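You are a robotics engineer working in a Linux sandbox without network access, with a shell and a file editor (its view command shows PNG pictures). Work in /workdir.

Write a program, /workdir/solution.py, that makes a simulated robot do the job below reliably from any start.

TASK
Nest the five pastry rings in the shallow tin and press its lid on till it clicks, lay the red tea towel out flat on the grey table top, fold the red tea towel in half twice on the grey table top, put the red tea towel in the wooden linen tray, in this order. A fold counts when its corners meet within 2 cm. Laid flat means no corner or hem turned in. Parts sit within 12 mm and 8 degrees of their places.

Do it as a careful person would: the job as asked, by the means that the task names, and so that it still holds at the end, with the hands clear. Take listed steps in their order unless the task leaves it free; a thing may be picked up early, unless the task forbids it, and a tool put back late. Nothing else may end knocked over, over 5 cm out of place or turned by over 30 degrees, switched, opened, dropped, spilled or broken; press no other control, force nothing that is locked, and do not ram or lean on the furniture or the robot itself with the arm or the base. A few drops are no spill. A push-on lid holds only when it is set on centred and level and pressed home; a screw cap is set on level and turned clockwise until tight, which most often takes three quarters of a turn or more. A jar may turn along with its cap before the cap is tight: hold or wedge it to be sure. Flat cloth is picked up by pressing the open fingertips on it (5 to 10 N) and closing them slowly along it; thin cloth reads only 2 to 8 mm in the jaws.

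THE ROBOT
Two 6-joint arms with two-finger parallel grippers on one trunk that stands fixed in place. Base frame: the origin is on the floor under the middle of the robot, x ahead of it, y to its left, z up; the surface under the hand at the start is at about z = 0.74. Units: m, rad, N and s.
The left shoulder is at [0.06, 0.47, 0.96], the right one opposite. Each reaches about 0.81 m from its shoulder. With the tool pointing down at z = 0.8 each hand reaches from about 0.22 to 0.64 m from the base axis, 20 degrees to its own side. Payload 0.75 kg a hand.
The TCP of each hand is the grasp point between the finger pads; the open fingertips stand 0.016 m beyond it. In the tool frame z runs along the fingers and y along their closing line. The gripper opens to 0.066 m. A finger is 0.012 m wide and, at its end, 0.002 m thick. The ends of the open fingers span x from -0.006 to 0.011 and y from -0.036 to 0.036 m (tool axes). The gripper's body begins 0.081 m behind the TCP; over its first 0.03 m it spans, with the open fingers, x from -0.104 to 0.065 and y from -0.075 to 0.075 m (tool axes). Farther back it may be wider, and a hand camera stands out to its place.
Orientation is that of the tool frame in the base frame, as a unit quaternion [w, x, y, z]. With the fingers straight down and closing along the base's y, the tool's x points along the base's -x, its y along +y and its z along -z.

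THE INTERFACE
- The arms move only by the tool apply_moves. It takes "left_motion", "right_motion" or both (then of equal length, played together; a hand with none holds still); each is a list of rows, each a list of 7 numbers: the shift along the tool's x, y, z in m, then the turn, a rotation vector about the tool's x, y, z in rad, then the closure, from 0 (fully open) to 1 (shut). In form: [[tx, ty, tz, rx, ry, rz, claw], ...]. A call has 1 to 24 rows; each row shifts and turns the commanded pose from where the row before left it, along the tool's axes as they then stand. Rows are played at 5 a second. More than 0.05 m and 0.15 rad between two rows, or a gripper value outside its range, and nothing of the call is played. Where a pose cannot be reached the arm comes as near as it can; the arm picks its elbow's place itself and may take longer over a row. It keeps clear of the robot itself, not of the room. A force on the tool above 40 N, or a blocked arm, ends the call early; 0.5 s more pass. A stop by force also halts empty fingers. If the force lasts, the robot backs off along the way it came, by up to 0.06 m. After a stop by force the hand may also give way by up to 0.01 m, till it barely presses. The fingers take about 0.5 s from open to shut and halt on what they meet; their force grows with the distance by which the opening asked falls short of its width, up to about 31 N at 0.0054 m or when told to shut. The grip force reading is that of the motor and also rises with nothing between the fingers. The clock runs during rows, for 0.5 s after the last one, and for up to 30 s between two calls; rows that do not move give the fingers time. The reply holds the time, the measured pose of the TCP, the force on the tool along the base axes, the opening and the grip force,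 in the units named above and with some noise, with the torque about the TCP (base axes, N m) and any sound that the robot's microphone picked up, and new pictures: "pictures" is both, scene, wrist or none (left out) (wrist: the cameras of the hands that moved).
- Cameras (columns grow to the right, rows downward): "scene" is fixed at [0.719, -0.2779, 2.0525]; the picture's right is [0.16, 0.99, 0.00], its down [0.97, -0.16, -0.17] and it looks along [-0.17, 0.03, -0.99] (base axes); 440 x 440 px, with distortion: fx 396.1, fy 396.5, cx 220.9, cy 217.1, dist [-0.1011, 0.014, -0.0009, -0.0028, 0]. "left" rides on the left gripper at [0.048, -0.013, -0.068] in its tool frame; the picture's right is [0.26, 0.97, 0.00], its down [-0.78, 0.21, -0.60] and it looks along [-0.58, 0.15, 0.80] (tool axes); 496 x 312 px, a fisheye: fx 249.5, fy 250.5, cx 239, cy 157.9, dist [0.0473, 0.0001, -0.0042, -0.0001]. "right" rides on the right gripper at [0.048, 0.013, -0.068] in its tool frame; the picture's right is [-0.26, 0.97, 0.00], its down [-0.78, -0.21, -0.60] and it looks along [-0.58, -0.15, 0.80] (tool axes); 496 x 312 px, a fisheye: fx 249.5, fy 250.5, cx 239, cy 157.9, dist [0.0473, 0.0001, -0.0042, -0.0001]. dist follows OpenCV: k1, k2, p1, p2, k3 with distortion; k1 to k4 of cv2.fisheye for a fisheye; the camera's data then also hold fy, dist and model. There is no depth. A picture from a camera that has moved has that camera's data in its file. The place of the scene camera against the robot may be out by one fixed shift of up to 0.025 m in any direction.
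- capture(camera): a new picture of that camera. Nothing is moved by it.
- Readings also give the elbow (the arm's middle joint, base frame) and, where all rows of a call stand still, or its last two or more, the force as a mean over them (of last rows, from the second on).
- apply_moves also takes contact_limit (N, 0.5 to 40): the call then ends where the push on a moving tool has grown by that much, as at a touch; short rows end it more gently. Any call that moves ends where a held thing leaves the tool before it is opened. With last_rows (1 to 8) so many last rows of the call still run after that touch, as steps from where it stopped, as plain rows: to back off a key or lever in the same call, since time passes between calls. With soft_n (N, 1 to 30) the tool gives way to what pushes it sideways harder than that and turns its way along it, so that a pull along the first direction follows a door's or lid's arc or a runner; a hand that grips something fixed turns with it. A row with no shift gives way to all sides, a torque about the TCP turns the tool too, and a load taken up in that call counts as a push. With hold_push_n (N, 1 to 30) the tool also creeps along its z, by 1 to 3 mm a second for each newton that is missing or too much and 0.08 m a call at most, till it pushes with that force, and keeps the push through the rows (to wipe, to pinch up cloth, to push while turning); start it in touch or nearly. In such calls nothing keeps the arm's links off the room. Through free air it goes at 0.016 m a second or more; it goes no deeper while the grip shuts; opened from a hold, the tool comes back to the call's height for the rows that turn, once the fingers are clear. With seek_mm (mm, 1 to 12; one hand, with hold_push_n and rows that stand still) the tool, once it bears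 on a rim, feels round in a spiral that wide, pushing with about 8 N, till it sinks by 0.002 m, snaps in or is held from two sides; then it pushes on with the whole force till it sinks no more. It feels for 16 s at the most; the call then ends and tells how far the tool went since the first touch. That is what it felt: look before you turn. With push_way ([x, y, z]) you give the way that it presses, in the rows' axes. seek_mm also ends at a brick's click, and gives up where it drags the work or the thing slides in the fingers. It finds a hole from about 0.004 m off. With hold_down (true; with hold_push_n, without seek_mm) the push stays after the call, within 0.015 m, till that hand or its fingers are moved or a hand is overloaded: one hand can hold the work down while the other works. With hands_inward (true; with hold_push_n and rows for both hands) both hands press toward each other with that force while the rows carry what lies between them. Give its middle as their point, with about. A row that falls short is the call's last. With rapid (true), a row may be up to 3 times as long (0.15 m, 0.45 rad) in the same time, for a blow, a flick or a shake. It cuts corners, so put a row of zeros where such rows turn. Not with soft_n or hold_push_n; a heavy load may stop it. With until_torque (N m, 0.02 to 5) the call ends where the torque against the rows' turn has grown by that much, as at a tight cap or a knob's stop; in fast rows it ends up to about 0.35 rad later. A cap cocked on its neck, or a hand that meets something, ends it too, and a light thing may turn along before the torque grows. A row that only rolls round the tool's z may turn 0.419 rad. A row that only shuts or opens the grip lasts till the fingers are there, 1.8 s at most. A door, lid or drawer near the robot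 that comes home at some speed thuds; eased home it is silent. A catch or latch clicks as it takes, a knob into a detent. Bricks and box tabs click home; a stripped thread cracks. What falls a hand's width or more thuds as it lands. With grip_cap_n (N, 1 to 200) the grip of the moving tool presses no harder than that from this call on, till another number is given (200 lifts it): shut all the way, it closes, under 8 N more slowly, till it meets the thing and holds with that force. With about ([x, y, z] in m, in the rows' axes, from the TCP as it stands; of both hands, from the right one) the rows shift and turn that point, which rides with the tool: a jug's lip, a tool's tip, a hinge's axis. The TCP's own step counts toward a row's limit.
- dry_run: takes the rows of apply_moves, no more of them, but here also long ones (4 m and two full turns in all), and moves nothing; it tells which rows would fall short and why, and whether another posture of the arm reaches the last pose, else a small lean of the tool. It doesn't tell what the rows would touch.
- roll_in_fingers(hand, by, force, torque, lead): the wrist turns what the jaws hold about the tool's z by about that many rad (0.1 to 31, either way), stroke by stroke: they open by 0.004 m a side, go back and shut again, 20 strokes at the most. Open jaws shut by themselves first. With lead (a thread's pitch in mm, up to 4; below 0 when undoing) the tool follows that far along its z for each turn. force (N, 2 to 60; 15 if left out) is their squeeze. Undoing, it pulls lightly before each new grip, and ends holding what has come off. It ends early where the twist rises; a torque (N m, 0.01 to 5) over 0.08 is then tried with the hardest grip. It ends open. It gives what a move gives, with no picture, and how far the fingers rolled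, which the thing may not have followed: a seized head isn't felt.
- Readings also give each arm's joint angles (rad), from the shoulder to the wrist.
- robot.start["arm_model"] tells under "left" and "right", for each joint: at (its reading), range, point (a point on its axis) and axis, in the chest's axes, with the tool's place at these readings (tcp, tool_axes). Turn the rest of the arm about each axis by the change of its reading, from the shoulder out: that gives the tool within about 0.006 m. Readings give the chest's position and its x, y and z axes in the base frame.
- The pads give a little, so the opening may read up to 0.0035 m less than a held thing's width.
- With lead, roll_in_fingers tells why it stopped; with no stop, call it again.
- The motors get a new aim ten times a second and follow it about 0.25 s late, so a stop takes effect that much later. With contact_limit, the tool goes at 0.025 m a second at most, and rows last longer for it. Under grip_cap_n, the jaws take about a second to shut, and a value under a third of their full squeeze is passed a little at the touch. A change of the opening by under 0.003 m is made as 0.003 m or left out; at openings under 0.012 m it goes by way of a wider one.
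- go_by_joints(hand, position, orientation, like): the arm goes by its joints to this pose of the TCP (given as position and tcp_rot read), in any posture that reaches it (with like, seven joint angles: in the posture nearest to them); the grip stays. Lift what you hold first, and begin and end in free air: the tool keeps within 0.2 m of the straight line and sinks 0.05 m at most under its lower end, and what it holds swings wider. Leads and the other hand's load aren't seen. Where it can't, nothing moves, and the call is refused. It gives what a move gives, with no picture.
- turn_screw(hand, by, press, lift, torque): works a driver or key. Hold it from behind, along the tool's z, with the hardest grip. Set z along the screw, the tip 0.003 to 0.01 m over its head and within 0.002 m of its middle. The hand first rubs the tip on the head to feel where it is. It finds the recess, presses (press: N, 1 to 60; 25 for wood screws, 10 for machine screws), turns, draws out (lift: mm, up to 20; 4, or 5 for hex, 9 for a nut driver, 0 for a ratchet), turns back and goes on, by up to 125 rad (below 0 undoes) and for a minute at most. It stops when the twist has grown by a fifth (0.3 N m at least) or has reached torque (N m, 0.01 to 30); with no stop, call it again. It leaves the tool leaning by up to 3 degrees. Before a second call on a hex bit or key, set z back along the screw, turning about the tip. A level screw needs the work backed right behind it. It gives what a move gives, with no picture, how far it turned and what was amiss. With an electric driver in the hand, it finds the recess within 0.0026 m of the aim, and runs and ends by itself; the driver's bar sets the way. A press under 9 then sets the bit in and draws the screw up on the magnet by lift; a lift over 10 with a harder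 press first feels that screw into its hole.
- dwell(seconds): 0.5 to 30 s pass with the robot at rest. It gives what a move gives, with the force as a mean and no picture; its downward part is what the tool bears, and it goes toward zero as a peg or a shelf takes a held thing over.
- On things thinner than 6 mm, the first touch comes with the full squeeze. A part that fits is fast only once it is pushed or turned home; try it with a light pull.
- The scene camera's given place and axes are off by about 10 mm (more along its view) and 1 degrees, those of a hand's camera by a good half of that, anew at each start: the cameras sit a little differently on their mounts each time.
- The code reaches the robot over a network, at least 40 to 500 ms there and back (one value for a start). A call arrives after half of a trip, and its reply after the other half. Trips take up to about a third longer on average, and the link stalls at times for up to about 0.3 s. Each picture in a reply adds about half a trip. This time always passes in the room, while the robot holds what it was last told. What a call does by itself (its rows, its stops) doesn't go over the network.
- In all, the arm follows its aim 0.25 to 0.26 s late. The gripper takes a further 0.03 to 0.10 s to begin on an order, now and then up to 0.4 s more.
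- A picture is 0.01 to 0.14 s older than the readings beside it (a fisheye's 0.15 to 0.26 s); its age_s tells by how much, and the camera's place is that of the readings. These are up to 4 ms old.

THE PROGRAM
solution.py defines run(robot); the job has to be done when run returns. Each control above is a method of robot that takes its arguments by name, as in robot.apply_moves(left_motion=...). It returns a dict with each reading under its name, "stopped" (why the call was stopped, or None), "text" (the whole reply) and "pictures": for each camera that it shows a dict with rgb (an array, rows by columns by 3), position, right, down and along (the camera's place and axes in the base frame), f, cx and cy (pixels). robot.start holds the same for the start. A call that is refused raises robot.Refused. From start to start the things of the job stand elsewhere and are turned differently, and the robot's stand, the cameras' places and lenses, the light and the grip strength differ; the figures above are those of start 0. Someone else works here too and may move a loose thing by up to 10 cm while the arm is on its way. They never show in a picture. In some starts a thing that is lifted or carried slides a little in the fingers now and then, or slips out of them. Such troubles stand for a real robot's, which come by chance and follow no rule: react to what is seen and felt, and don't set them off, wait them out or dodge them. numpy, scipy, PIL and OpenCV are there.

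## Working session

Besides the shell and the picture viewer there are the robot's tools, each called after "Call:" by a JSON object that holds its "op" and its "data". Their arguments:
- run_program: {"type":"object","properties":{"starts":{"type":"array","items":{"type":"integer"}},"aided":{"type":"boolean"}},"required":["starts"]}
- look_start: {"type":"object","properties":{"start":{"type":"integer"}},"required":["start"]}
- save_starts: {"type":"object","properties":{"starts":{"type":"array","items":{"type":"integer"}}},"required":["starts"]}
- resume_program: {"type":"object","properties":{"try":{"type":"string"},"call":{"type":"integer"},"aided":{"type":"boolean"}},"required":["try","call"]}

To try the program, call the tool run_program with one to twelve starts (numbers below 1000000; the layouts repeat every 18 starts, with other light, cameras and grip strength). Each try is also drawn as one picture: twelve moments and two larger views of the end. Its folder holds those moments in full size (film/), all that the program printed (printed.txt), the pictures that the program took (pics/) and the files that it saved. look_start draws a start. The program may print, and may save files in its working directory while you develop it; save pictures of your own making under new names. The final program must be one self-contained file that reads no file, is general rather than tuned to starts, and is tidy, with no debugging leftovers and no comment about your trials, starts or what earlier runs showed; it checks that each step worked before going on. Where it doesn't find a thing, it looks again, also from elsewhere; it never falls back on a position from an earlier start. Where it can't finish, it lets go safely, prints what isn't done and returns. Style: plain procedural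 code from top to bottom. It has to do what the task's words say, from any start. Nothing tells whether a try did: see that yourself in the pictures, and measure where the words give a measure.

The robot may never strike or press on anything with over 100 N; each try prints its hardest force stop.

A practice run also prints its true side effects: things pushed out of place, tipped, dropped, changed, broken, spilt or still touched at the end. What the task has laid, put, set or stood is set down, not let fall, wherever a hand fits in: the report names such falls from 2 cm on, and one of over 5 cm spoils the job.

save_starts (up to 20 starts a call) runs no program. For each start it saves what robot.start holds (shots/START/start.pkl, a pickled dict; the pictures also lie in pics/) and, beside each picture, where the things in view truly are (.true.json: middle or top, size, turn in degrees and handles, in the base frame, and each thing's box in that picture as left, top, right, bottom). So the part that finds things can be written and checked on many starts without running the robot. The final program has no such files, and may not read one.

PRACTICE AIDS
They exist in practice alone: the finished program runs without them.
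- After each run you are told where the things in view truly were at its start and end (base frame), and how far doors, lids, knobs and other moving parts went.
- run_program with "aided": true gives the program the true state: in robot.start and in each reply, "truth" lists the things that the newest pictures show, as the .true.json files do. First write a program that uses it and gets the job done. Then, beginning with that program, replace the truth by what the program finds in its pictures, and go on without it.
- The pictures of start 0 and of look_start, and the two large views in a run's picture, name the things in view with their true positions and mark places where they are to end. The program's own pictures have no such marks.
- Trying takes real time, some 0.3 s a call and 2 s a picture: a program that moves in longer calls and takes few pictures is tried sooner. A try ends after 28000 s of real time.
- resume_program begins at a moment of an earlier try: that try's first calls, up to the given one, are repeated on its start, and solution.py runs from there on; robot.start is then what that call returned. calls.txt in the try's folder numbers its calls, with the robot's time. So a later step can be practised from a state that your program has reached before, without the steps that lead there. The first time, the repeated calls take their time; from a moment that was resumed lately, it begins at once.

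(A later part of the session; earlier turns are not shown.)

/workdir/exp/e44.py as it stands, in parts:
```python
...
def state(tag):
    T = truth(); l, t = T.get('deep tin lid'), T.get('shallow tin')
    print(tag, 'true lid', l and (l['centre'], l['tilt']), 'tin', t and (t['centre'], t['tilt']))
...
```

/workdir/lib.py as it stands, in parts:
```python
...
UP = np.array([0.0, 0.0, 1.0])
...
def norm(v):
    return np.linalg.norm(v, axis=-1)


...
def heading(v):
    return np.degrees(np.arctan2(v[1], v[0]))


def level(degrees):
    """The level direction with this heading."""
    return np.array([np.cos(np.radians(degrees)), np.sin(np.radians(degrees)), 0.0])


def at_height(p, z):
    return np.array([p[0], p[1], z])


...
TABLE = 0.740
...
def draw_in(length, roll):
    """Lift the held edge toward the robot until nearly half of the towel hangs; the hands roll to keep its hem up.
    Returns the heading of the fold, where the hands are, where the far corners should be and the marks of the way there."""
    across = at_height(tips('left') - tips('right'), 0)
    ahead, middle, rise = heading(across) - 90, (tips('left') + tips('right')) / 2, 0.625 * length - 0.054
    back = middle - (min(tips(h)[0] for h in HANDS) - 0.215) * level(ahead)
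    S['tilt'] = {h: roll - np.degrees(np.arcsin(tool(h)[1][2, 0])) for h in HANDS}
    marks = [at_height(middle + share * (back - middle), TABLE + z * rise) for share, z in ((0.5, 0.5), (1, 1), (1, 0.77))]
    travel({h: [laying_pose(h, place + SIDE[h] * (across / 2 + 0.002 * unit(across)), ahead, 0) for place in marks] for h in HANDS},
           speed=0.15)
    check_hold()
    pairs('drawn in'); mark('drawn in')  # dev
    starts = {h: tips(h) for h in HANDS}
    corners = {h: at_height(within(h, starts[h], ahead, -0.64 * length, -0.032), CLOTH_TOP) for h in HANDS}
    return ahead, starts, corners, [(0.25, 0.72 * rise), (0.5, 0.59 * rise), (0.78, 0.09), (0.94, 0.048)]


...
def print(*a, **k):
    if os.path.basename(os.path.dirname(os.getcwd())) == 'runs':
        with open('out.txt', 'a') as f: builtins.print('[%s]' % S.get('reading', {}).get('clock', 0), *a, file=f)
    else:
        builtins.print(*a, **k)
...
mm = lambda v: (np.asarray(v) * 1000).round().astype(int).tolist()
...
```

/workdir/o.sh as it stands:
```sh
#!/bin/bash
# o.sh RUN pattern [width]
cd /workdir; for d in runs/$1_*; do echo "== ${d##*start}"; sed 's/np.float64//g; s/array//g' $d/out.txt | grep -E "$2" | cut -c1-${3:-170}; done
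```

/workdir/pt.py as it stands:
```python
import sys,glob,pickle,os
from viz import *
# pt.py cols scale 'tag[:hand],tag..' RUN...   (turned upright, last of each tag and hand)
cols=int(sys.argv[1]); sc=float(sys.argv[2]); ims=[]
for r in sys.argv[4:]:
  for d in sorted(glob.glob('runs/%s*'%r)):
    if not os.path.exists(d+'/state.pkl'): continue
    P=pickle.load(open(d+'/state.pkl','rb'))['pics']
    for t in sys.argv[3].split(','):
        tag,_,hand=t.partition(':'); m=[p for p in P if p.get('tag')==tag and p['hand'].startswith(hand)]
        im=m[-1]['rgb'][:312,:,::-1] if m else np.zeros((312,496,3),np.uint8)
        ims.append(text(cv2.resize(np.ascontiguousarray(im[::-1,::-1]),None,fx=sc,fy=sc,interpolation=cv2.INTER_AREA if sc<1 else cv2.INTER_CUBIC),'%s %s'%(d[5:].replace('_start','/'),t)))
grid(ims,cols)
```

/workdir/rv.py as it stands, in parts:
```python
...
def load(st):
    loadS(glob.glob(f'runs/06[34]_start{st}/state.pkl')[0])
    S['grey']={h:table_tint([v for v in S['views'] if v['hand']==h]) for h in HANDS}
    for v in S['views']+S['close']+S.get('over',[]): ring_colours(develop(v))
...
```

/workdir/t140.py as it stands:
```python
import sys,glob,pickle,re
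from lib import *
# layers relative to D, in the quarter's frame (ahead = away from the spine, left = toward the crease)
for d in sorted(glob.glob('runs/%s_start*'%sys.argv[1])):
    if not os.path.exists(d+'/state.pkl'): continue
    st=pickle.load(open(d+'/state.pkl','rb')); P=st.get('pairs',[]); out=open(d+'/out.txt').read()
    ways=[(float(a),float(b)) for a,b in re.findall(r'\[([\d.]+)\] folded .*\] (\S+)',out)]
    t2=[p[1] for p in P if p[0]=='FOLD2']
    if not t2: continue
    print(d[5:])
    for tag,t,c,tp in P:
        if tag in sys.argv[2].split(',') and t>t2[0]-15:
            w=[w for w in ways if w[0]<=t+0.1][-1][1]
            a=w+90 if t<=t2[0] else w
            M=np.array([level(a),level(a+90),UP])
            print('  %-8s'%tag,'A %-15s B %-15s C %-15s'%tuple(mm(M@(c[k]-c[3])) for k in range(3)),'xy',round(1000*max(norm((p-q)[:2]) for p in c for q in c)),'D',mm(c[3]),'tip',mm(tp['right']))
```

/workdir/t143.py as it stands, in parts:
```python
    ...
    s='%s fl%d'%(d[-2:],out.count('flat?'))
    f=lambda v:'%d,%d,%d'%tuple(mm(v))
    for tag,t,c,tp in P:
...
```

```bash
cd /workdir && sed -i "s|    P=pickle.load(open(d+'/state.pkl','rb'))\['pics'\]|    if not os.path.exists(d+'/state.pkl'): continue\n    P=pickle.load(open(d+'/state.pkl','rb'))['pics']|; s/^import sys,glob,pickle/import sys,glob,pickle,os/" pt.py && python3 pt.py 3 1.0 'tray:right' 127
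```

```text
(no output)
```

View /workdir/v/a.png

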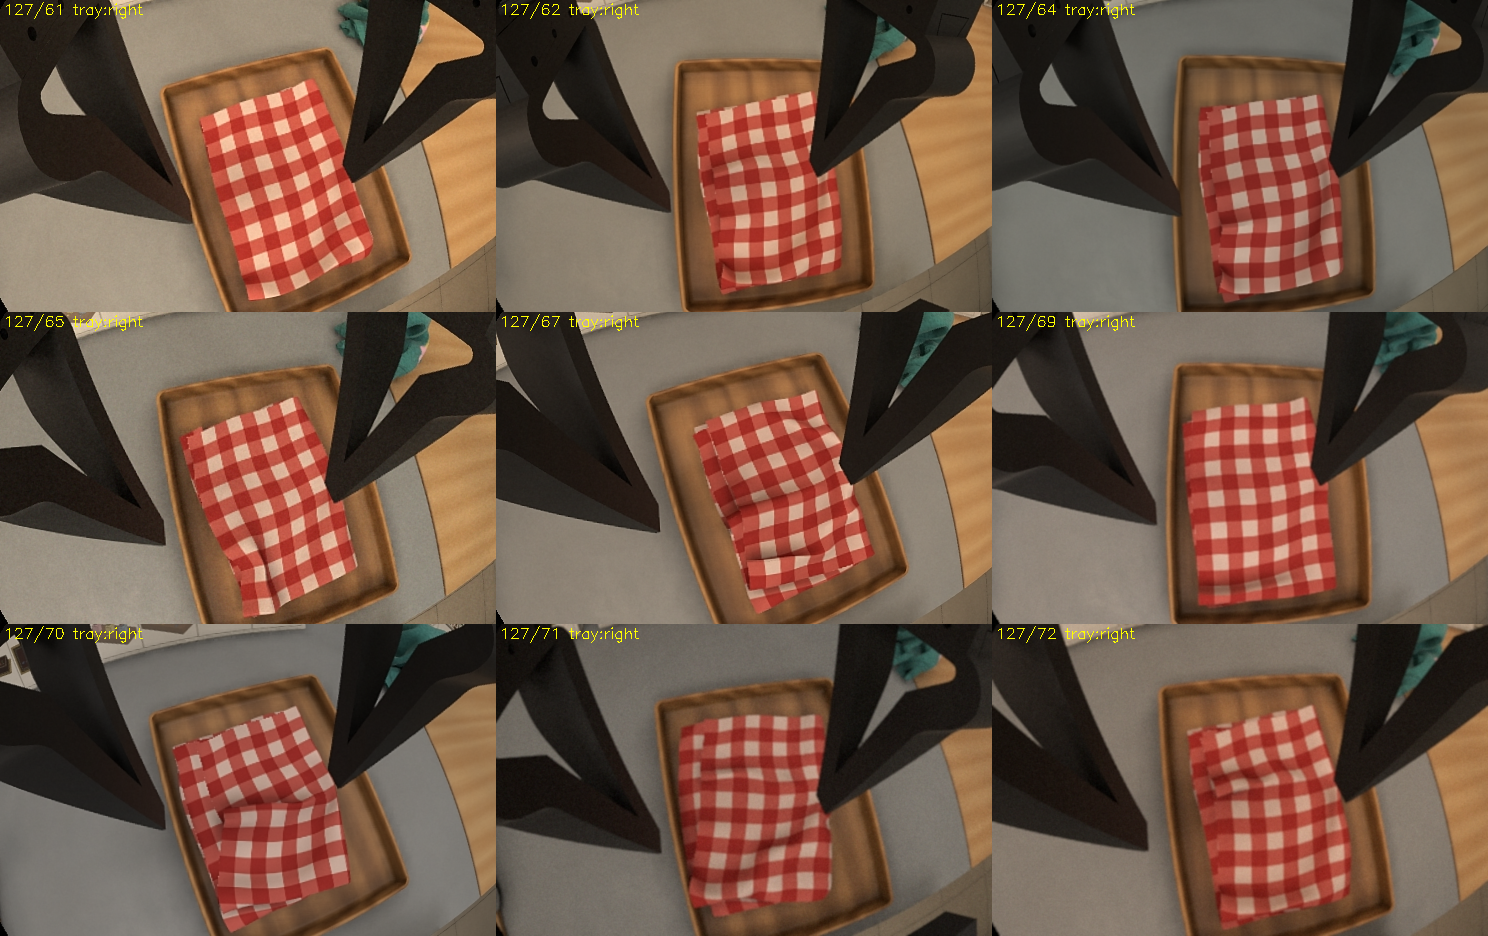

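```bash
cd /workdir && for s in 61 62 63 64 65 66 67 68 69 70 71 72; do echo "== $s"; grep -E 'FOLD1|fold 2 A|scraped 2 A|scraped \[., .\]|far corner 2|FOLD2 A-D|down A|over A|pin off' runs/127_start$s/out.txt | grep -v STACK | awk '/FOLD1/{f=1} f' | sed -E 's/ top .*//; s/np.float64//g' | cut -c1-130; done
```

```text
== 61
[528.8] FOLD1 A-D [-11, -4, 13] B-C [-6, 13, 3] C [537, -314, 745] D [544, 39, 741]
[580.7] fold 2 A-D [-5, 10, 13] B-C [12, 8, 3] C [278, -234, 745] D [627, -195, 741]
[606.6] scraped [2, 2] [('left', 0.0036, 32.5), ('right', 0.0024, 33.2)]
[606.6] scraped 2 A-D [-5, 11, 13] B-C [3, -3, 6] C [303, -199, 793] D [621, -193, 741]
[612.7] half over A-D [-5, 11, 13] B-C [0, -4, 7] C [332, -188, 861] D [487, -214, 741]
[612.7] far corner 2 [488, -203, 746] from guess [16, 0, 0] upper [4, 4, 0]
[619.0] over A-D [-5, 11, 13] B-C [-4, -7, 5] C [450, -182, 786] D [483, -218, 741]
[626.8] down A-D [-4, 10, 13] B-C [-4, -7, 5] C [451, -184, 771] D [476, -221, 741]
[626.8] pin off [0, -1, 4]
[638.4] FOLD2 A-D [1, 7, 2] B-C [2, -2, -1] C [484, -213, 748] D [472, -223, 741]
== 62
[631.2] FOLD1 A-D [-13, 0, 13] B-C [-15, 13, 1] C [559, -244, 746] D [525, 107, 741]
[685.3] fold 2 A-D [-1, 13, 13] B-C [11, 16, 1] C [280, -218, 746] D [624, -143, 741]
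[700.6] fold 2 A-D [-1, 13, 13] B-C [12, 16, 2] C [280, -217, 745] D [625, -143, 741]
[738.8] scraped [2, 2] [('left', 0.0032, 20.5), ('right', 0.0028, 15.6)]
[738.8] scraped 2 A-D [-2, 13, 13] B-C [-2, 3, 0] C [310, -186, 795] D [622, -148, 741]
[746.6] half over A-D [-1, 13, 13] B-C [1, 2, -1] C [340, -183, 862] D [494, -199, 741]
[746.6] far corner 2 [505, -195, 746] from guess [23, -10, 0] upper [2, 4, 0]
[755.5] over A-D [-1, 12, 13] B-C [1, -1, 0] C [458, -171, 783] D [497, -198, 741]
[765.1] down A-D [0, 11, 12] B-C [2, -2, 1] C [458, -173, 770] D [494, -208, 741]
[765.1] pin off [-1, 0, 6]
[779.8] FOLD2 A-D [4, 10, 6] B-C [-2, -2, 0] C [497, -196, 750] D [490, -211, 741]
== 63
[490.1] FOLD1 A-D [-15, -4, 16] B-C [-15, 9, 8] C [555, -288, 741] D [534, 64, 741]
[533.5] fold 2 A-D [-5, 15, 15] B-C [6, 18, 8] C [290, -255, 741] D [630, -171, 741]
[546.5] fold 2 A-D [-6, 15, 15] B-C [7, 17, 8] C [288, -252, 741] D [631, -171, 741]
[571.2] scraped [2, 2] [('left', 0.003, 33.1), ('right', 0.0024, 32.8)]
[571.2] scraped 2 A-D [-6, 14, 15] B-C [-6, 6, 0] C [318, -215, 794] D [629, -173, 741]
[577.1] half over A-D [-6, 14, 15] B-C [-1, 6, 1] C [352, -201, 863] D [503, -211, 741]
[577.1] far corner 2 [507, -207, 746] from guess [18, -7, 0] upper [5, 7, 0]
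[583.0] over A-D [-4, 13, 14] B-C [2, 2, 2] C [467, -190, 781] D [508, -213, 741]
[588.8] down A-D [-4, 14, 14] B-C [2, 2, 1] C [473, -183, 776] D [511, -220, 741]
[588.8] pin off [2, 1, 11]
[600.9] FOLD2 A-D [1, 11, 8] B-C [19, 19, -10] C [524, -216, 752] D [513, -220, 741]
== 64
[516.8] FOLD1 A-D [-8, -5, 13] B-C [-5, 17, 8] C [538, -294, 741] D [533, 59, 741]
[562.4] fold 2 A-D [-6, 7, 13] B-C [16, 8, 7] C [285, -247, 741] D [632, -190, 741]
[588.8] scraped [2, 2] [('left', 0.0029, 29.2), ('right', 0.0025, 28.2)]
[588.8] scraped 2 A-D [-6, 7, 13] B-C [14, -11, 2] C [310, -208, 792] D [630, -191, 741]
[594.9] half over A-D [-6, 7, 13] B-C [1, -16, 10] C [342, -202, 861] D [497, -228, 741]
[594.9] far corner 2 [495, -227, 746] from guess [18, -10, 0] upper [3, 0, 0]
[600.8] over A-D [-5, 7, 13] B-C [-10, -18, 4] C [461, -197, 785] D [499, -229, 741]
[607.4] down A-D [-3, 7, 12] B-C [-11, -18, 4] C [460, -199, 772] D [494, -234, 741]
[607.4] pin off [-1, 1, 6]
[627.0] FOLD2 A-D [-1, 4, 2] B-C [1, -11, 6] C [499, -226, 747] D [497, -237, 741]
== 65
[531.1] FOLD1 A-D [-7, -1, 12] B-C [-8, 16, 16] C [543, -304, 743] D [519, 47, 741]
[577.9] fold 2 A-D [-5, 4, 12] B-C [13, 12, 17] C [292, -278, 742] D [626, -170, 741]
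[593.5] fold 2 A-D [-4, 4, 12] B-C [13, 11, 16] C [291, -276, 743] D [626, -170, 741]
[616.8] scraped [2, 2] [('left', 0.0024, 29.8), ('right', 0.0026, 30.3)]
[616.8] scraped 2 A-D [-5, 4, 12] B-C [13, -4, 9] C [316, -238, 779] D [623, -175, 741]
[629.9] half over A-D [-4, 3, 12] B-C [6, -14, 10] C [355, -231, 848] D [511, -233, 741]
[629.9] far corner 2 [522, -232, 746] from guess [28, -8, 0] upper [1, -1, 0]
[636.7] over A-D [-1, 0, 12] B-C [-8, -17, 4] C [479, -214, 769] D [518, -233, 741]
[645.3] down A-D [-1, -1, 12] B-C [-7, -17, 5] C [478, -214, 758] D [514, -237, 741]
[645.3] pin off [1, -1, 7]
[657.4] FOLD2 A-D [3, -1, 6] B-C [9, -6, -6] C [508, -237, 756] D [510, -239, 741]
== 66
[567.5] FOLD1 A-D [-11, -5, 15] B-C [-13, 23, 11] C [548, -297, 741] D [534, 56, 741]
[615.1] fold 2 A-D [-4, 10, 15] B-C [23, 14, 11] C [272, -232, 741] D [623, -201, 741]
[647.1] scraped [2, 2] [('left', 0.0025, 32.8), ('right', 0.0025, 33.1)]
[647.1] scraped 2 A-D [-5, 10, 15] B-C [13, -7, -2] C [302, -201, 793] D [621, -201, 741]
== 67
[510.1] FOLD1 A-D [-12, -6, 14] B-C [-7, 7, 14] C [555, -293, 741] D [555, 58, 741]
[558.4] fold 2 A-D [-7, 11, 14] B-C [8, 8, 14] C [282, -209, 741] D [632, -180, 741]
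[586.3] scraped [2, 2] [('left', 0.003, 30.3), ('right', 0.0024, 30.0)]
[586.3] scraped 2 A-D [-7, 11, 14] B-C [-5, 4, 9] C [311, -175, 794] D [626, -180, 741]
[592.4] half over A-D [-7, 11, 14] B-C [-1, 4, 8] C [332, -166, 863] D [480, -200, 741]
[592.4] far corner 2 [477, -203, 746] from guess [12, -10, 0] upper [1, 3, 0]
[598.4] over A-D [-7, 11, 14] B-C [-2, 0, 8] C [441, -172, 784] D [481, -201, 741]
[608.7] down A-D [-6, 10, 13] B-C [-2, 2, 9] C [444, -170, 769] D [478, -212, 741]
[608.7] pin off [0, -1, 3]
[629.8] FOLD2 A-D [-2, 6, 5] B-C [6, -1, -2] C [476, -203, 748] D [471, -214, 741]
== 68
[507.8] FOLD1 A-D [-18, -10, 17] B-C [-20, 13, 3] C [551, -299, 747] D [545, 52, 741]
[553.8] fold 2 A-D [-10, 15, 14] B-C [7, 23, 3] C [328, -257, 747] D [662, -142, 741]
[581.3] scraped [2, 2] [('left', 0.0095, 30.5), ('right', 0.0025, 33.8)]
[581.3] scraped 2 A-D [-7, 16, 14] B-C [-9, 6, -7] C [344, -212, 794] D [654, -147, 741]
[587.6] half over A-D [-8, 16, 14] B-C [-1, 7, -7] C [371, -198, 862] D [525, -188, 741]
[587.6] far corner 2 [528, -181, 746] from guess [15, -2, 0] upper [4, 12, 0]
[593.8] over A-D [-7, 15, 13] B-C [5, 6, -6] C [479, -151, 784] D [525, -188, 741]
[602.2] down A-D [-6, 16, 14] B-C [5, 5, -6] C [484, -159, 770] D [520, -211, 741]
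[602.2] pin off [0, -1, 3]
[617.1] FOLD2 A-D [0, 10, 5] B-C [4, -5, -2] C [537, -199, 748] D [513, -214, 741]
== 69
[579.4] FOLD1 A-D [-13, -8, 17] B-C [-29, 23, 14] C [564, -268, 741] D [524, 82, 741]
[627.5] fold 2 A-D [-9, 14, 18] B-C [19, 31, 14] C [285, -246, 741] D [631, -177, 741]
[659.7] scraped [2, 2] [('left', 0.0028, 32.8), ('right', 0.0025, 33.0)]
[659.7] scraped 2 A-D [-8, 13, 18] B-C [0, 3, -3] C [314, -207, 795] D [627, -178, 741]
[667.1] half over A-D [-8, 12, 17] B-C [3, 0, -1] C [343, -197, 864] D [494, -206, 741]
[667.1] far corner 2 [496, -210, 746] from guess [18, 4, 0] upper [4, 3, 0]
[675.0] over A-D [-6, 11, 14] B-C [2, -2, -1] C [459, -183, 782] D [493, -207, 741]
[681.7] down A-D [-4, 8, 9] B-C [2, -2, -2] C [459, -184, 773] D [496, -196, 741]
[681.7] pin off [1, -1, 9]
[696.3] FOLD2 A-D [-1, 7, 3] B-C [3, 13, 2] C [495, -196, 744] D [492, -192, 741]
== 70
[515.3] FOLD1 A-D [-12, -4, 14] B-C [-8, 11, 14] C [540, -327, 744] D [546, 27, 741]
[561.4] fold 2 A-D [-6, 11, 14] B-C [10, 8, 13] C [274, -241, 745] D [625, -211, 741]
[582.0] scraped [2, 2] [('left', 0.0026, 31.4), ('right', 0.0024, 31.6)]
[582.0] scraped 2 A-D [-5, 11, 14] B-C [0, 1, 10] C [300, -206, 793] D [617, -213, 741]
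[588.0] half over A-D [-6, 10, 14] B-C [0, 0, 10] C [323, -202, 863] D [474, -227, 741]
[588.0] far corner 2 [480, -218, 746] from guess [14, -3, 0] upper [4, 3, 0]
[592.4] over A-D [-6, 10, 14] B-C [-4, -3, 9] C [437, -197, 784] D [483, -228, 741]
[600.5] down A-D [-5, 10, 13] B-C [-4, -4, 9] C [437, -197, 771] D [478, -233, 741]
[600.5] pin off [-1, 0, 4]
[617.7] FOLD2 A-D [-2, 7, 8] B-C [3, -5, 0] C [473, -221, 750] D [475, -235, 741]
== 71
[613.9] FOLD1 A-D [-8, -7, 16] B-C [-15, 8, 14] C [545, -285, 742] D [532, 65, 741]
[685.2] fold 2 A-D [-8, 6, 15] B-C [8, 16, 14] C [286, -229, 743] D [636, -191, 741]
[720.8] scraped [2, 2] [('left', 0.0029, 27.8), ('right', 0.0025, 27.5)]
[720.8] scraped 2 A-D [-8, 7, 16] B-C [-1, 5, 8] C [318, -196, 793] D [632, -188, 741]
[729.5] half over A-D [-8, 7, 15] B-C [2, 3, 9] C [334, -189, 858] D [486, -212, 741]
[729.5] far corner 2 [485, -212, 746] from guess [17, -8, 0] upper [2, 0, 0]
[738.2] over A-D [-9, 6, 16] B-C [2, 0, 9] C [447, -184, 782] D [487, -213, 741]
[747.6] down A-D [-10, 7, 16] B-C [2, 0, 9] C [450, -190, 770] D [489, -227, 741]
[747.6] pin off [0, 0, 8]
[761.1] FOLD2 A-D [-2, 3, 4] B-C [11, 1, -12] C [499, -221, 753] D [487, -230, 741]
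== 72
[817.4] FOLD1 A-D [-12, -15, 19] B-C [-18, 8, 12] C [545, -399, 745] D [558, -50, 741]
[872.7] fold 2 A-D [-14, 9, 17] B-C [7, 19, 11] C [290, -304, 745] D [634, -255, 741]
[904.0] scraped [1, 1] [('left', 0.0038, 26.6), ('right', 0.0025, 27.5)]
[904.0] scraped 2 A-D [-14, 9, 17] B-C [-5, 8, 5] C [318, -269, 795] D [633, -255, 741]
[911.6] half over A-D [-14, 10, 17] B-C [2, 5, 5] C [340, -266, 864] D [490, -290, 741]
[911.6] far corner 2 [490, -289, 746] from guess [13, -11, 0] upper [2, 1, 0]
[919.6] over A-D [-11, 9, 16] B-C [2, -1, 7] C [448, -265, 785] D [494, -292, 741]
[929.1] down A-D [-8, 9, 14] B-C [2, -1, 7] C [447, -266, 772] D [493, -303, 741]
[929.1] pin off [-1, -1, 6]
[943.5] FOLD2 A-D [-4, 6, 8] B-C [9, -3, -1] C [485, -293, 752] D [488, -303, 741]
```

```bash
cd /workdir && cat > t160.py <<'EOF'
import sys,glob,pickle,re,os
from lib import *
for run in sys.argv[1:]:
  for d in sorted(glob.glob('runs/%s_start*'%run)):
    if not os.path.exists(d+'/state.pkl'): continue
    st=pickle.load(open(d+'/state.pkl','rb')); P=st.get('pairs',[]); out=open(d+'/out.txt').read()
    ways=[(float(a),float(b)) for a,b in re.findall(r'\[([\d.]+)\] folded .*\] (\S+)',out)]
    t2=[p for p in P if p[0]=='FOLD2']
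    if not t2: continue
    t2=t2[0]; a=[w for w in ways if w[0]<=t2[1]][-1][1]+90
    M=np.array([level(a),level(a+90),UP]); f=lambda v:'%d,%d,%d'%tuple(mm(M@v))
    last=lambda tag:[p for p in P if p[0]==tag and p[1]<=t2[1]][-1]
    dn=last('down'); ov=last('over'); sc=last('scraped 2'); pin=dn[3]['right']
    pin0=at_height(pin,TABLE)
    print(d[5:].replace('_start','/'),'sc C %-11s B %-11s'%(f(sc[2][2]-sc[3]['right']),f(sc[2][1]-sc[3]['right'])),'| dn z%2d C %-11s B %-11s D %-10s'%(mm(pin[2]-TABLE),f(dn[2][2]-pin0),f(dn[2][1]-pin0),f(dn[2][3]-pin0)),'| end C %-11s B %-11s D %-10s'%(f(t2[2][2]-pin0),f(t2[2][1]-pin0),f(t2[2][3]-pin0)), round(1000*max(norm((p-q)[:2]) for p in t2[2] for q in t2[2])))
EOF
python3 t160.py 124 125 127
```

```text
124/36 sc C -1,-3,24    B -9,10,41    | dn z10 C -10,-2,33   B -12,0,55    D 33,-23,1   | end C 24,-17,12   B 35,-30,10   D 30,-23,1   17
124/37 sc C -8,12,15    B -2,10,29    | dn z 4 C 0,18,19     B -3,12,34    D 29,-37,1   | end C 17,-27,11   B 26,-31,8    D 19,-42,1   15
124/40 sc C -5,-2,28    B -11,6,24    | dn z 1 C -8,1,29     B -3,5,26     D 33,-23,1   | end C 30,-35,19   B 32,-34,3    D 37,-24,1   21
124/41 sc C -7,5,25     B -2,4,22     | dn z 5 C -8,9,30     B -11,0,27    D 24,-27,1   | end C 22,-21,14   B 26,-30,7    D 22,-28,1   10
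124/43 sc C -8,-2,10    B -6,-5,9     | dn z10 C -8,-1,18    B -10,-5,18   D 30,-26,1   | end C 16,-32,18   B 23,-34,8    D 24,-30,1   10
124/44 sc C -8,1,23     B -1,-3,28    | dn z 5 C -10,7,27    B -11,-3,33   D 30,-18,1   | end C 13,-28,14   B 15,-31,3    D 23,-20,1   16
124/45 sc C 0,-7,25     B 7,-10,17    | dn z 4 C -6,-1,30    B -8,-12,21   D 21,-44,1   | end C 25,-25,9    B 30,-48,1    D 13,-43,1   23
124/46 sc C 2,0,12      B -1,6,30     | dn z 8 C -4,0,20     B -4,2,38     D 35,-31,1   | end C 26,-22,9    B 37,-42,6    D 34,-34,1   23
124/47 sc C -1,-3,16    B -11,3,38    | dn z11 C -16,-5,25   B -21,-1,50   D 30,-28,1   | end C 29,-39,21   B 53,-44,7    D 30,-31,1   28
124/48 sc C -5,0,15     B -8,4,21     | dn z 5 C -4,1,21     B -2,2,28     D 20,-40,1   | end C 17,-33,13   B 21,-32,10   D 16,-39,1   9
124/51 sc C 3,-1,15     B 1,-1,32     | dn z 6 C -6,1,20     B -12,-2,37   D 20,-27,1   | end C 20,-26,9    B 23,-32,9    D 15,-27,1   11
125/38 sc C -18,9,18    B 2,-10,32    | dn z 7 C -3,13,28    B -28,-9,33   D 12,-38,1   | end C 15,-28,7    B 15,-44,11   D 6,-40,1    17
125/39 sc C -7,3,25     B -5,4,25     | dn z 5 C -9,6,31     B -7,1,32     D 17,-37,1   | end C 20,-29,8    B 18,-33,9    D 13,-37,1   11
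125/41 sc C -6,4,27     B 3,-7,33     | dn z10 C -12,4,35    B -22,-9,38   D 22,-36,1   | end C 22,-28,11   B 20,-37,14   D 18,-40,1   13
125/43 sc C -66,-7,-29  B -5,-4,0     | dn z 8 C -173,96,8   B -10,-4,7    D -6,-28,1   | end C -176,101,8  B 11,-33,9    D -10,-28,1  235
125/44 sc C -7,1,25     B 0,-3,22     | dn z 7 C -13,3,30    B -17,-10,25  D 13,-44,1   | end C 24,-27,7    B 17,-33,4    D 6,-44,1    24
125/45 sc C 2,-8,24     B 5,-9,36     | dn z 7 C -11,-7,29   B -17,-14,40  D 19,-41,1   | end C 20,-27,11   B 24,-45,10   D 14,-42,1   18
125/46 sc C 0,2,25      B 7,-7,30     | dn z 7 C -7,2,30     B -17,-9,34   D 21,-40,1   | end C 22,-26,7    B 17,-37,10   D 18,-41,1   16
125/47 sc C -11,7,23    B 5,-5,36     | dn z10 C -11,6,35    B -30,-13,38  D 15,-36,1   | end C 18,-20,7    B 14,-44,3    D 13,-36,1   24
125/48 sc C -1,-6,23    B 4,-12,35    | dn z 8 C -11,-7,31   B -20,-18,38  D 21,-46,1   | end C 23,-23,9    B 29,-52,8    D 17,-51,1   30
127/61 sc C -6,-4,26    B -4,-7,32    | dn z 4 C -9,-5,31    B -14,-11,36  D 11,-45,1   | end C 20,-38,8    B 22,-40,7    D 7,-46,1    16
127/62 sc C -4,-3,25    B -5,0,25     | dn z 6 C -14,0,30    B -13,-2,31   D 13,-42,1   | end C 19,-31,10   B 16,-32,10   D 9,-44,1    17
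127/64 sc C -1,3,25     B 11,-10,27   | dn z 6 C -3,4,32     B -17,-11,36  D 24,-36,1   | end C 31,-29,7    B 30,-40,13   D 27,-39,1   11
127/65 sc C -5,1,12     B 6,-7,21     | dn z 7 C -11,3,18    B -22,-11,23  D 17,-30,1   | end C 11,-28,16   B 18,-36,10   D 12,-30,1   11
127/67 sc C 2,3,26      B -3,7,35     | dn z 3 C -2,7,29     B -4,9,38     D 27,-38,1   | end C 26,-29,8    B 32,-31,6    D 20,-40,1   15
127/69 sc C 2,1,27      B 2,4,24      | dn z 9 C -7,3,33     B -5,1,31     D 27,-15,1   | end C 26,-15,4    B 31,-3,6     D 24,-11,1   13
127/70 sc C -9,-5,27    B -9,-4,37    | dn z 4 C -14,-5,31   B -19,-9,40   D 23,-46,1   | end C 19,-33,10   B 21,-39,10   D 19,-47,1   14
127/71 sc C 3,-4,24     B 2,2,32      | dn z 8 C -6,-2,30    B -4,-2,39    D 29,-43,1   | end C 40,-38,13   B 51,-38,1    D 27,-46,1   26
127/72 sc C -3,-1,28    B -7,8,33     | dn z 6 C -12,1,32    B -10,-1,39   D 28,-43,1   | end C 21,-32,12   B 30,-36,11   D 23,-42,1   10
```

```bash
cd /workdir && python3 pt.py 3 1.0 'gripped:right' 127
```

```text
(no output)
```

View /workdir/v/a.png

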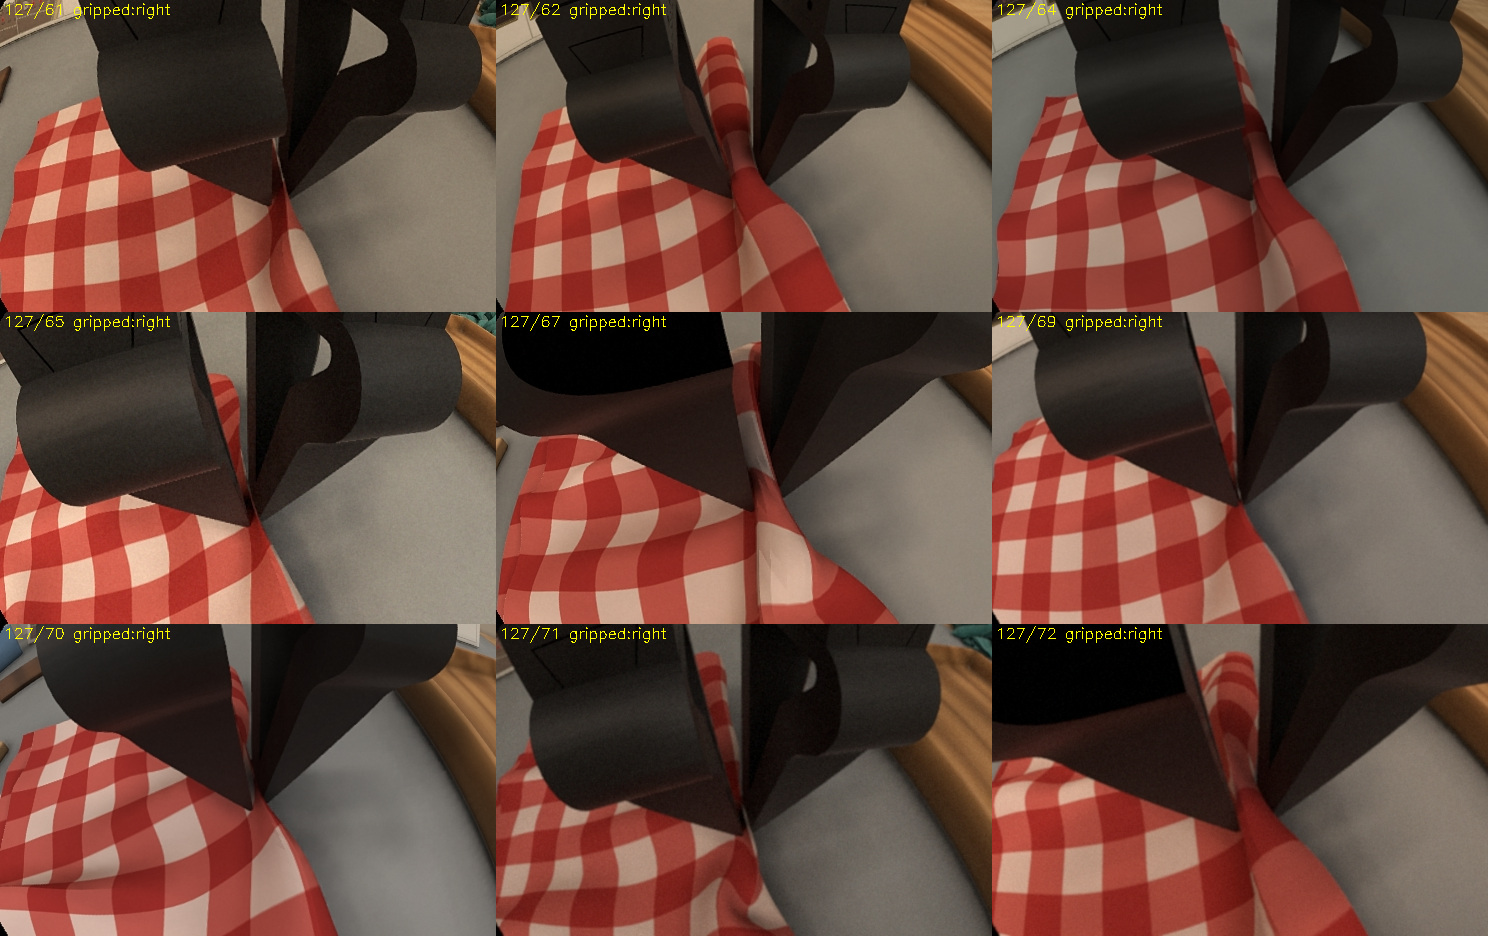

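```bash
cd /workdir && for r in 124_start36 125_start38; do sed -n '/^def put_away/,/^$/p' runs/$r/solution.py | grep -E "marks|variant|lean|\(0" ; done; python3 t140.py 124 'gripped,laid' | cut -c1-75; python3 t140.py 125 'gripped,laid' | cut -c1-75;  ./o.sh 124 'variant' 60 | paste - - ; ./o.sh 125 'variant' 60 | paste - -
```

```text
    h, width, lift = 'right', 0.058, (0.1, 0.075)[start_number() % 2]
    travel({h: [leaning(h, at_height(start + t * (end - start), TABLE + z), [yaw], yaw - 90, lean)
                for t, z, lean in ((0.08, 0.06, 10), (0.3, lift, 40), (0.55, lift, 50), (0.85, 0.9 * lift, 50), (0.96, 0.05, 25),
    if S['variant']:
        marks = [(min(0.3, length - 0.02), 0.035, 0), (min(0.24, length - 0.04), 0.07, 15), (0.165, 0.07, 25), (0.12, 0.04, 25), (0.07, 0.03, 20), (0, 0.022, 5)]
        marks = [(min(0.3, length - 0.02), 0.05, 10), (min(0.24, length - 0.04), 0.08, 40), (0.165, 0.085, 50), (0.06, 0.075, 50), (0.02, 0.05, 25), (0, 0.022, 5)]
    print('variant', S['variant'], 'length', length)  # dev
    travel({h: [leaning(h, at_height(end + short / length * (start - end), TABLE + z), [yaw], yaw - 90, lean)
                for short, z, lean in marks]}, speed=0.1)
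124_start36
  gripped  A [-8, -6, 5]     B [-2, -8, 9]     C [-15, 5, 11]    xy 19 D [5
  laid     A [-3, -9, 5]     B [-2, -13, 9]    C [-14, 5, 11]    xy 22 D [5
124_start37
  gripped  A [-3, 14, 2]     B [6, 11, 2]      C [-9, 2, 5]      xy 17 D [5
  laid     A [-5, 9, 2]      B [-1, 2, 2]      C [-21, -13, 1]   xy 27 D [5
124_start40
  gripped  A [-6, -20, 1]    B [-4, -9, 2]     C [-13, -19, 17]  xy 23 D [5
  laid     A [5, -21, 3]     B [5, -17, 7]     C [-7, -32, 13]   xy 33 D [5
124_start41
  gripped  A [1, -2, 5]      B [4, 6, 6]       C [-5, 9, 13]     xy 13 D [5
  laid     A [-4, 1, 5]      B [-7, 9, 5]      C [-11, 13, 7]    xy 17 D [5
124_start43
  gripped  A [0, -9, 4]      B [-1, -4, 8]     C [-12, -2, 17]   xy 13 D [5
  laid     A [-6, -9, 3]     B [-9, -8, 10]    C [-24, -2, 15]   xy 24 D [5
124_start44
  gripped  A [-8, -13, 1]    B [-7, -12, 3]    C [-13, -10, 15]  xy 17 D [5
  laid     A [-1, -19, 1]    B [1, -22, 9]     C [-11, -23, 14]  xy 25 D [4
124_start45
  gripped  A [7, 7, 4]       B [16, -4, 0]     C [14, 6, 9]      xy 16 D [5
  laid     A [-3, 13, 2]     B [14, -6, 0]     C [10, 3, 5]      xy 25 D [4
124_start46
  gripped  A [-7, -7, 0]     B [2, -8, 5]      C [-12, 10, 10]   xy 23 D [5
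124_start47
  gripped  A [-7, -11, 5]    B [23, -11, 5]    C [-5, -5, 24]    xy 30 D [5
  laid     A [-5, -16, 3]    B [18, -6, 31]    C [-7, -9, 9]     xy 25 D [5
124_start48
  gripped  A [-1, 0, 7]      B [5, 7, 10]      C [-3, 2, 12]     xy 9 D [54
  laid     A [-6, -2, 4]     B [-3, 1, 11]     C [-12, -3, 9]    xy 12 D [5
124_start51
  gripped  A [-5, -4, 1]     B [8, -4, 8]      C [3, 0, 8]       xy 13 D [5
  laid     A [-4, -4, 1]     B [14, -4, 6]     C [8, -8, 6]      xy 18 D [5
125_start38
  gripped  A [7, 3, 1]       B [9, -4, 9]      C [1, 12, 6]      xy 18 D [5
  laid     A [-3, 8, 2]      B [-6, -2, 8]     C [-19, 13, 6]    xy 23 D [5
125_start39
125_start41
  gripped  A [4, 5, 6]       B [3, 3, 12]      C [1, 6, 11]      xy 6 D [52
  laid     A [-1, 4, 6]      B [1, 5, 14]      C [-12, 4, 9]     xy 14 D [5
125_start43
  gripped  A [28, -4, 0]     B [21, -6, 9]     C [-144, 122, 35] xy 214 D [
  laid     A [21, -23, 11]   B [3, -27, 20]    C [-181, 143, 2]  xy 261 D [
125_start44
  gripped  A [5, 7, 3]       B [10, 11, 3]     C [15, 18, 6]     xy 24 D [5
  laid     A [5, 5, 1]       B [5, 1, 2]       C [11, 2, 3]      xy 11 D [5
125_start45
  gripped  A [8, 4, 4]       B [11, -3, 8]     C [6, 9, 12]      xy 13 D [5
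  laid     A [6, 4, 4]       B [8, -1, 7]      C [-9, 8, 10]     xy 19 D [5
125_start46
  gripped  A [10, 11, 0]     B [-1, 2, 8]      C [1, 11, 7]      xy 15 D [5
  laid     A [-4, 13, 2]     B [-15, -8, 7]    C [-19, 0, 5]     xy 23 D [5
125_start47
  gripped  A [6, 2, 2]       B [3, -7, 3]      C [1, 10, 6]      xy 17 D [5
  laid     A [-3, 2, 4]      B [-11, -11, 2]   C [-14, 0, 5]     xy 16 D [5
125_start48
  gripped  A [7, 5, 2]       B [13, -1, 6]     C [6, 17, 10]     xy 19 D [5
  laid     A [8, 5, 1]       B [14, -1, 5]     C [-4, 9, 10]     xy 21 D [5
== 36	== 37
== 38	== 40
== 41	== 43
== 44	== 45
== 46	== 47
== 48	== 51
== 36	== 38
[426.6] variant 0 length 0.3611398734535909	== 39
== 41	[407.4] variant 1 length 0.3455601123693604
== 43	[433.1] variant 1 length 0.3685584219031216
== 44	[453.4] variant 0 length 0.4044298778491854
== 45	[436.7] variant 1 length 0.4383089645736907
== 46	[413.0] variant 0 length 0.34403007676877023
== 47	[424.2] variant 1 length 0.41619580519647087
== 48	[452.9] variant 0 length 0.416854910874924
== 51	== 52
```

```bash
cd /workdir && cat > t161.py <<'EOF'
import sys,glob,pickle,re,os
from lib import *
rows=[]
for run in sys.argv[1:]:
  for d in sorted(glob.glob('runs/%s_start*'%run)):
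    if not os.path.exists(d+'/state.pkl'): continue
    st=pickle.load(open(d+'/state.pkl','rb')); P=st.get('pairs',[]); out=open(d+'/out.txt').read()
    t2=[p for p in P if p[0]=='FOLD2']
    if not t2: continue
    t2=t2[0]
    last=lambda tag:[p for p in P if p[0]==tag and p[1]<=t2[1]][-1]
    di,ho,ov,dn=map(last,('drawn in','half over','over','down'))
    a=heading(di[3]['left']-di[3]['right'])-90
    M=np.array([level(a),level(a+90),UP]); f=lambda v:'%d,%d'%tuple(mm(M@v)[:2])
    print(d[5:].replace('_start','/'),'a %3d span %d %d'%(a,mm(norm(di[3]['left']-di[3]['right'])),mm(norm(ov[3]['left']-ov[3]['right']))),'shift R %-8s'%f(ov[3]['right']-di[3]['right']),'D-R0 %-8s'%f(di[2][3]-di[3]['right']),'D moves %-7s %-7s %-7s %-7s'%(f(ho[2][3]-di[2][3]),f(ov[2][3]-ho[2][3]),f(dn[2][3]-ov[2][3]),f(t2[2][3]-dn[2][3])),'R ov-dn %-7s'%f(dn[3]['right']-ov[3]['right']),'z %d %d'%(mm(ov[3]['right'][2]-TABLE),mm(dn[3]['right'][2]-TABLE)),'C-D %-7s B-D %-7s'%(f(t2[2][2]-t2[2][3]),f(t2[2][1]-t2[2][3])))
EOF
python3 t161.py 124 125 127
```

```text
124/36 a   7 span 195 193 shift R 199,-25  D-R0 228,-50  D moves 0,0     7,-1    0,-1    -3,0    R ov-dn 4,-2    z 16 10 C-D -6,6    B-D 4,-8   
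124/37 a   8 span 188 183 shift R 207,-6   D-R0 240,-42  D moves 0,0     2,1     -4,-8   -10,-5  R ov-dn 1,-6    z 19 4 C-D -2,14   B-D 7,11   
124/40 a  13 span 188 186 shift R 204,-23  D-R0 238,-45  D moves 0,0     2,0     -8,-9   4,-1    R ov-dn -2,-4   z 17 1 C-D -8,-10  B-D -5,-9  
124/41 a  14 span 195 190 shift R 215,-4   D-R0 240,-33  D moves 1,0     1,-2    -3,-3   -2,-1   R ov-dn 3,-7    z 16 5 C-D 1,7     B-D 5,-2   
124/43 a  12 span 188 184 shift R 205,-22  D-R0 226,-50  D moves 0,0     8,0     1,-6    -6,-4   R ov-dn 2,-6    z 16 10 C-D -7,-1   B-D -1,-4  
124/44 a   7 span 182 179 shift R 204,-29  D-R0 233,-43  D moves 0,0     4,0     -7,-9   -7,-1   R ov-dn -3,-2   z 18 5 C-D -10,-8  B-D -9,-11 
124/45 a  15 span 188 180 shift R 216,8    D-R0 238,-35  D moves 2,-1    0,0     -6,-9   -7,1    R ov-dn 0,-7    z 18 4 C-D 13,17   B-D 16,-6  
124/46 a  12 span 188 183 shift R 205,-11  D-R0 237,-36  D moves 0,0     4,-1    -2,-12  -1,-3   R ov-dn -1,-6   z 19 8 C-D -9,12   B-D 2,-8   
124/47 a  10 span 187 182 shift R 196,-13  D-R0 223,-43  D moves 0,0     7,0     -1,-5   0,-3    R ov-dn 6,-5    z 17 11 C-D -2,-8   B-D 21,-15 
124/48 a  13 span 189 185 shift R 217,4    D-R0 245,-34  D moves 1,0     -2,-1   -5,-5   -4,1    R ov-dn 1,-3    z 17 5 C-D 0,6     B-D 5,7    
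124/51 a  11 span 190 185 shift R 208,-15  D-R0 239,-40  D moves 0,0     -9,-4   -2,-3   -5,0    R ov-dn 3,-4    z 17 6 C-D 5,1     B-D 7,-5   
125/38 a  18 span 187 189 shift R 217,-25  D-R0 223,-59  D moves 0,0     3,-1    0,-2    -6,-1   R ov-dn 0,2     z 18 7 C-D 9,12    B-D 9,-5   
125/39 a  12 span 191 190 shift R 223,-6   D-R0 242,-41  D moves 0,0     0,-1    -4,-2   -4,0    R ov-dn -2,-2   z 17 5 C-D 8,8     B-D 6,4    
125/41 a   7 span 189 191 shift R 217,-7   D-R0 238,-38  D moves 0,0     4,-2    -1,-2   -4,-5   R ov-dn 1,1     z 16 10 C-D 4,13    B-D 1,3    
125/43 a  20 span 190 188 shift R 215,-21  D-R0 206,-53  D moves 0,0     1,0     -1,-2   -4,0    R ov-dn -2,-7   z 18 8 C-D -157,140 B-D 20,-7  
125/44 a  10 span 198 195 shift R 224,9    D-R0 237,-23  D moves 3,-1    0,-7    -1,-3   -7,-1   R ov-dn 1,1     z 17 7 C-D 17,17   B-D 11,11  
125/45 a  12 span 191 191 shift R 218,-3   D-R0 236,-42  D moves 2,0     -1,-2   0,-1    -5,-1   R ov-dn 0,-1    z 17 7 C-D 6,15    B-D 10,-3  
125/46 a  12 span 190 187 shift R 215,-14  D-R0 234,-53  D moves 2,0     5,1     -4,-4   -3,0    R ov-dn 1,-2    z 19 7 C-D 3,15    B-D -1,3   
125/47 a  13 span 182 183 shift R 217,-14  D-R0 234,-45  D moves 0,0     0,-2    -1,-3   -2,0    R ov-dn 1,1     z 16 10 C-D 5,15    B-D 0,-8   
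125/48 a  15 span 192 192 shift R 220,-4   D-R0 239,-46  D moves 0,0     -1,0    3,-5    -4,-5   R ov-dn 1,1     z 17 8 C-D 8,28    B-D 12,-1  
127/61 a   8 span 192 188 shift R 214,-1   D-R0 236,-43  D moves 1,0     -5,-3   -7,-2   -4,-1   R ov-dn 0,-2    z 19 4 C-D 13,8    B-D 15,6   
127/62 a  12 span 198 196 shift R 217,-17  D-R0 233,-52  D moves 0,0     3,0     -5,-9   -5,-2   R ov-dn 0,-2    z 19 6 C-D 10,13   B-D 8,12   
127/64 a  10 span 198 194 shift R 215,-15  D-R0 239,-46  D moves 3,-1    2,-1    -6,-4   2,-3    R ov-dn -2,-1   z 19 6 C-D 4,10    B-D 3,-1   
127/65 a  15 span 189 188 shift R 222,-18  D-R0 238,-44  D moves 0,0     7,-2    -5,-3   -4,-1   R ov-dn 0,-1    z 18 7 C-D -1,2    B-D 6,-6   
127/67 a   6 span 194 191 shift R 208,-12  D-R0 238,-42  D moves 0,0     1,-1    -4,-11  -7,-1   R ov-dn 0,-3    z 19 3 C-D 6,10    B-D 12,9   
127/69 a  10 span 195 195 shift R 219,-5   D-R0 241,-31  D moves 0,0     -1,-1   5,10    -3,5    R ov-dn 0,-1    z 18 9 C-D 2,-4    B-D 8,8    
127/70 a   6 span 196 194 shift R 212,-4   D-R0 232,-44  D moves 0,0     9,-2    -6,-4   -3,-2   R ov-dn 0,-1    z 17 4 C-D 0,14    B-D 2,9    
127/71 a   7 span 193 185 shift R 212,-5   D-R0 241,-40  D moves 0,0     1,-1    0,-14   -2,-3   R ov-dn 2,-6    z 19 8 C-D 13,7    B-D 24,7   
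127/72 a  10 span 184 184 shift R 209,-18  D-R0 233,-49  D moves 1,0     4,-3    -3,-11  -5,1    R ov-dn -1,-1   z 18 6 C-D -1,10   B-D 7,6    
```

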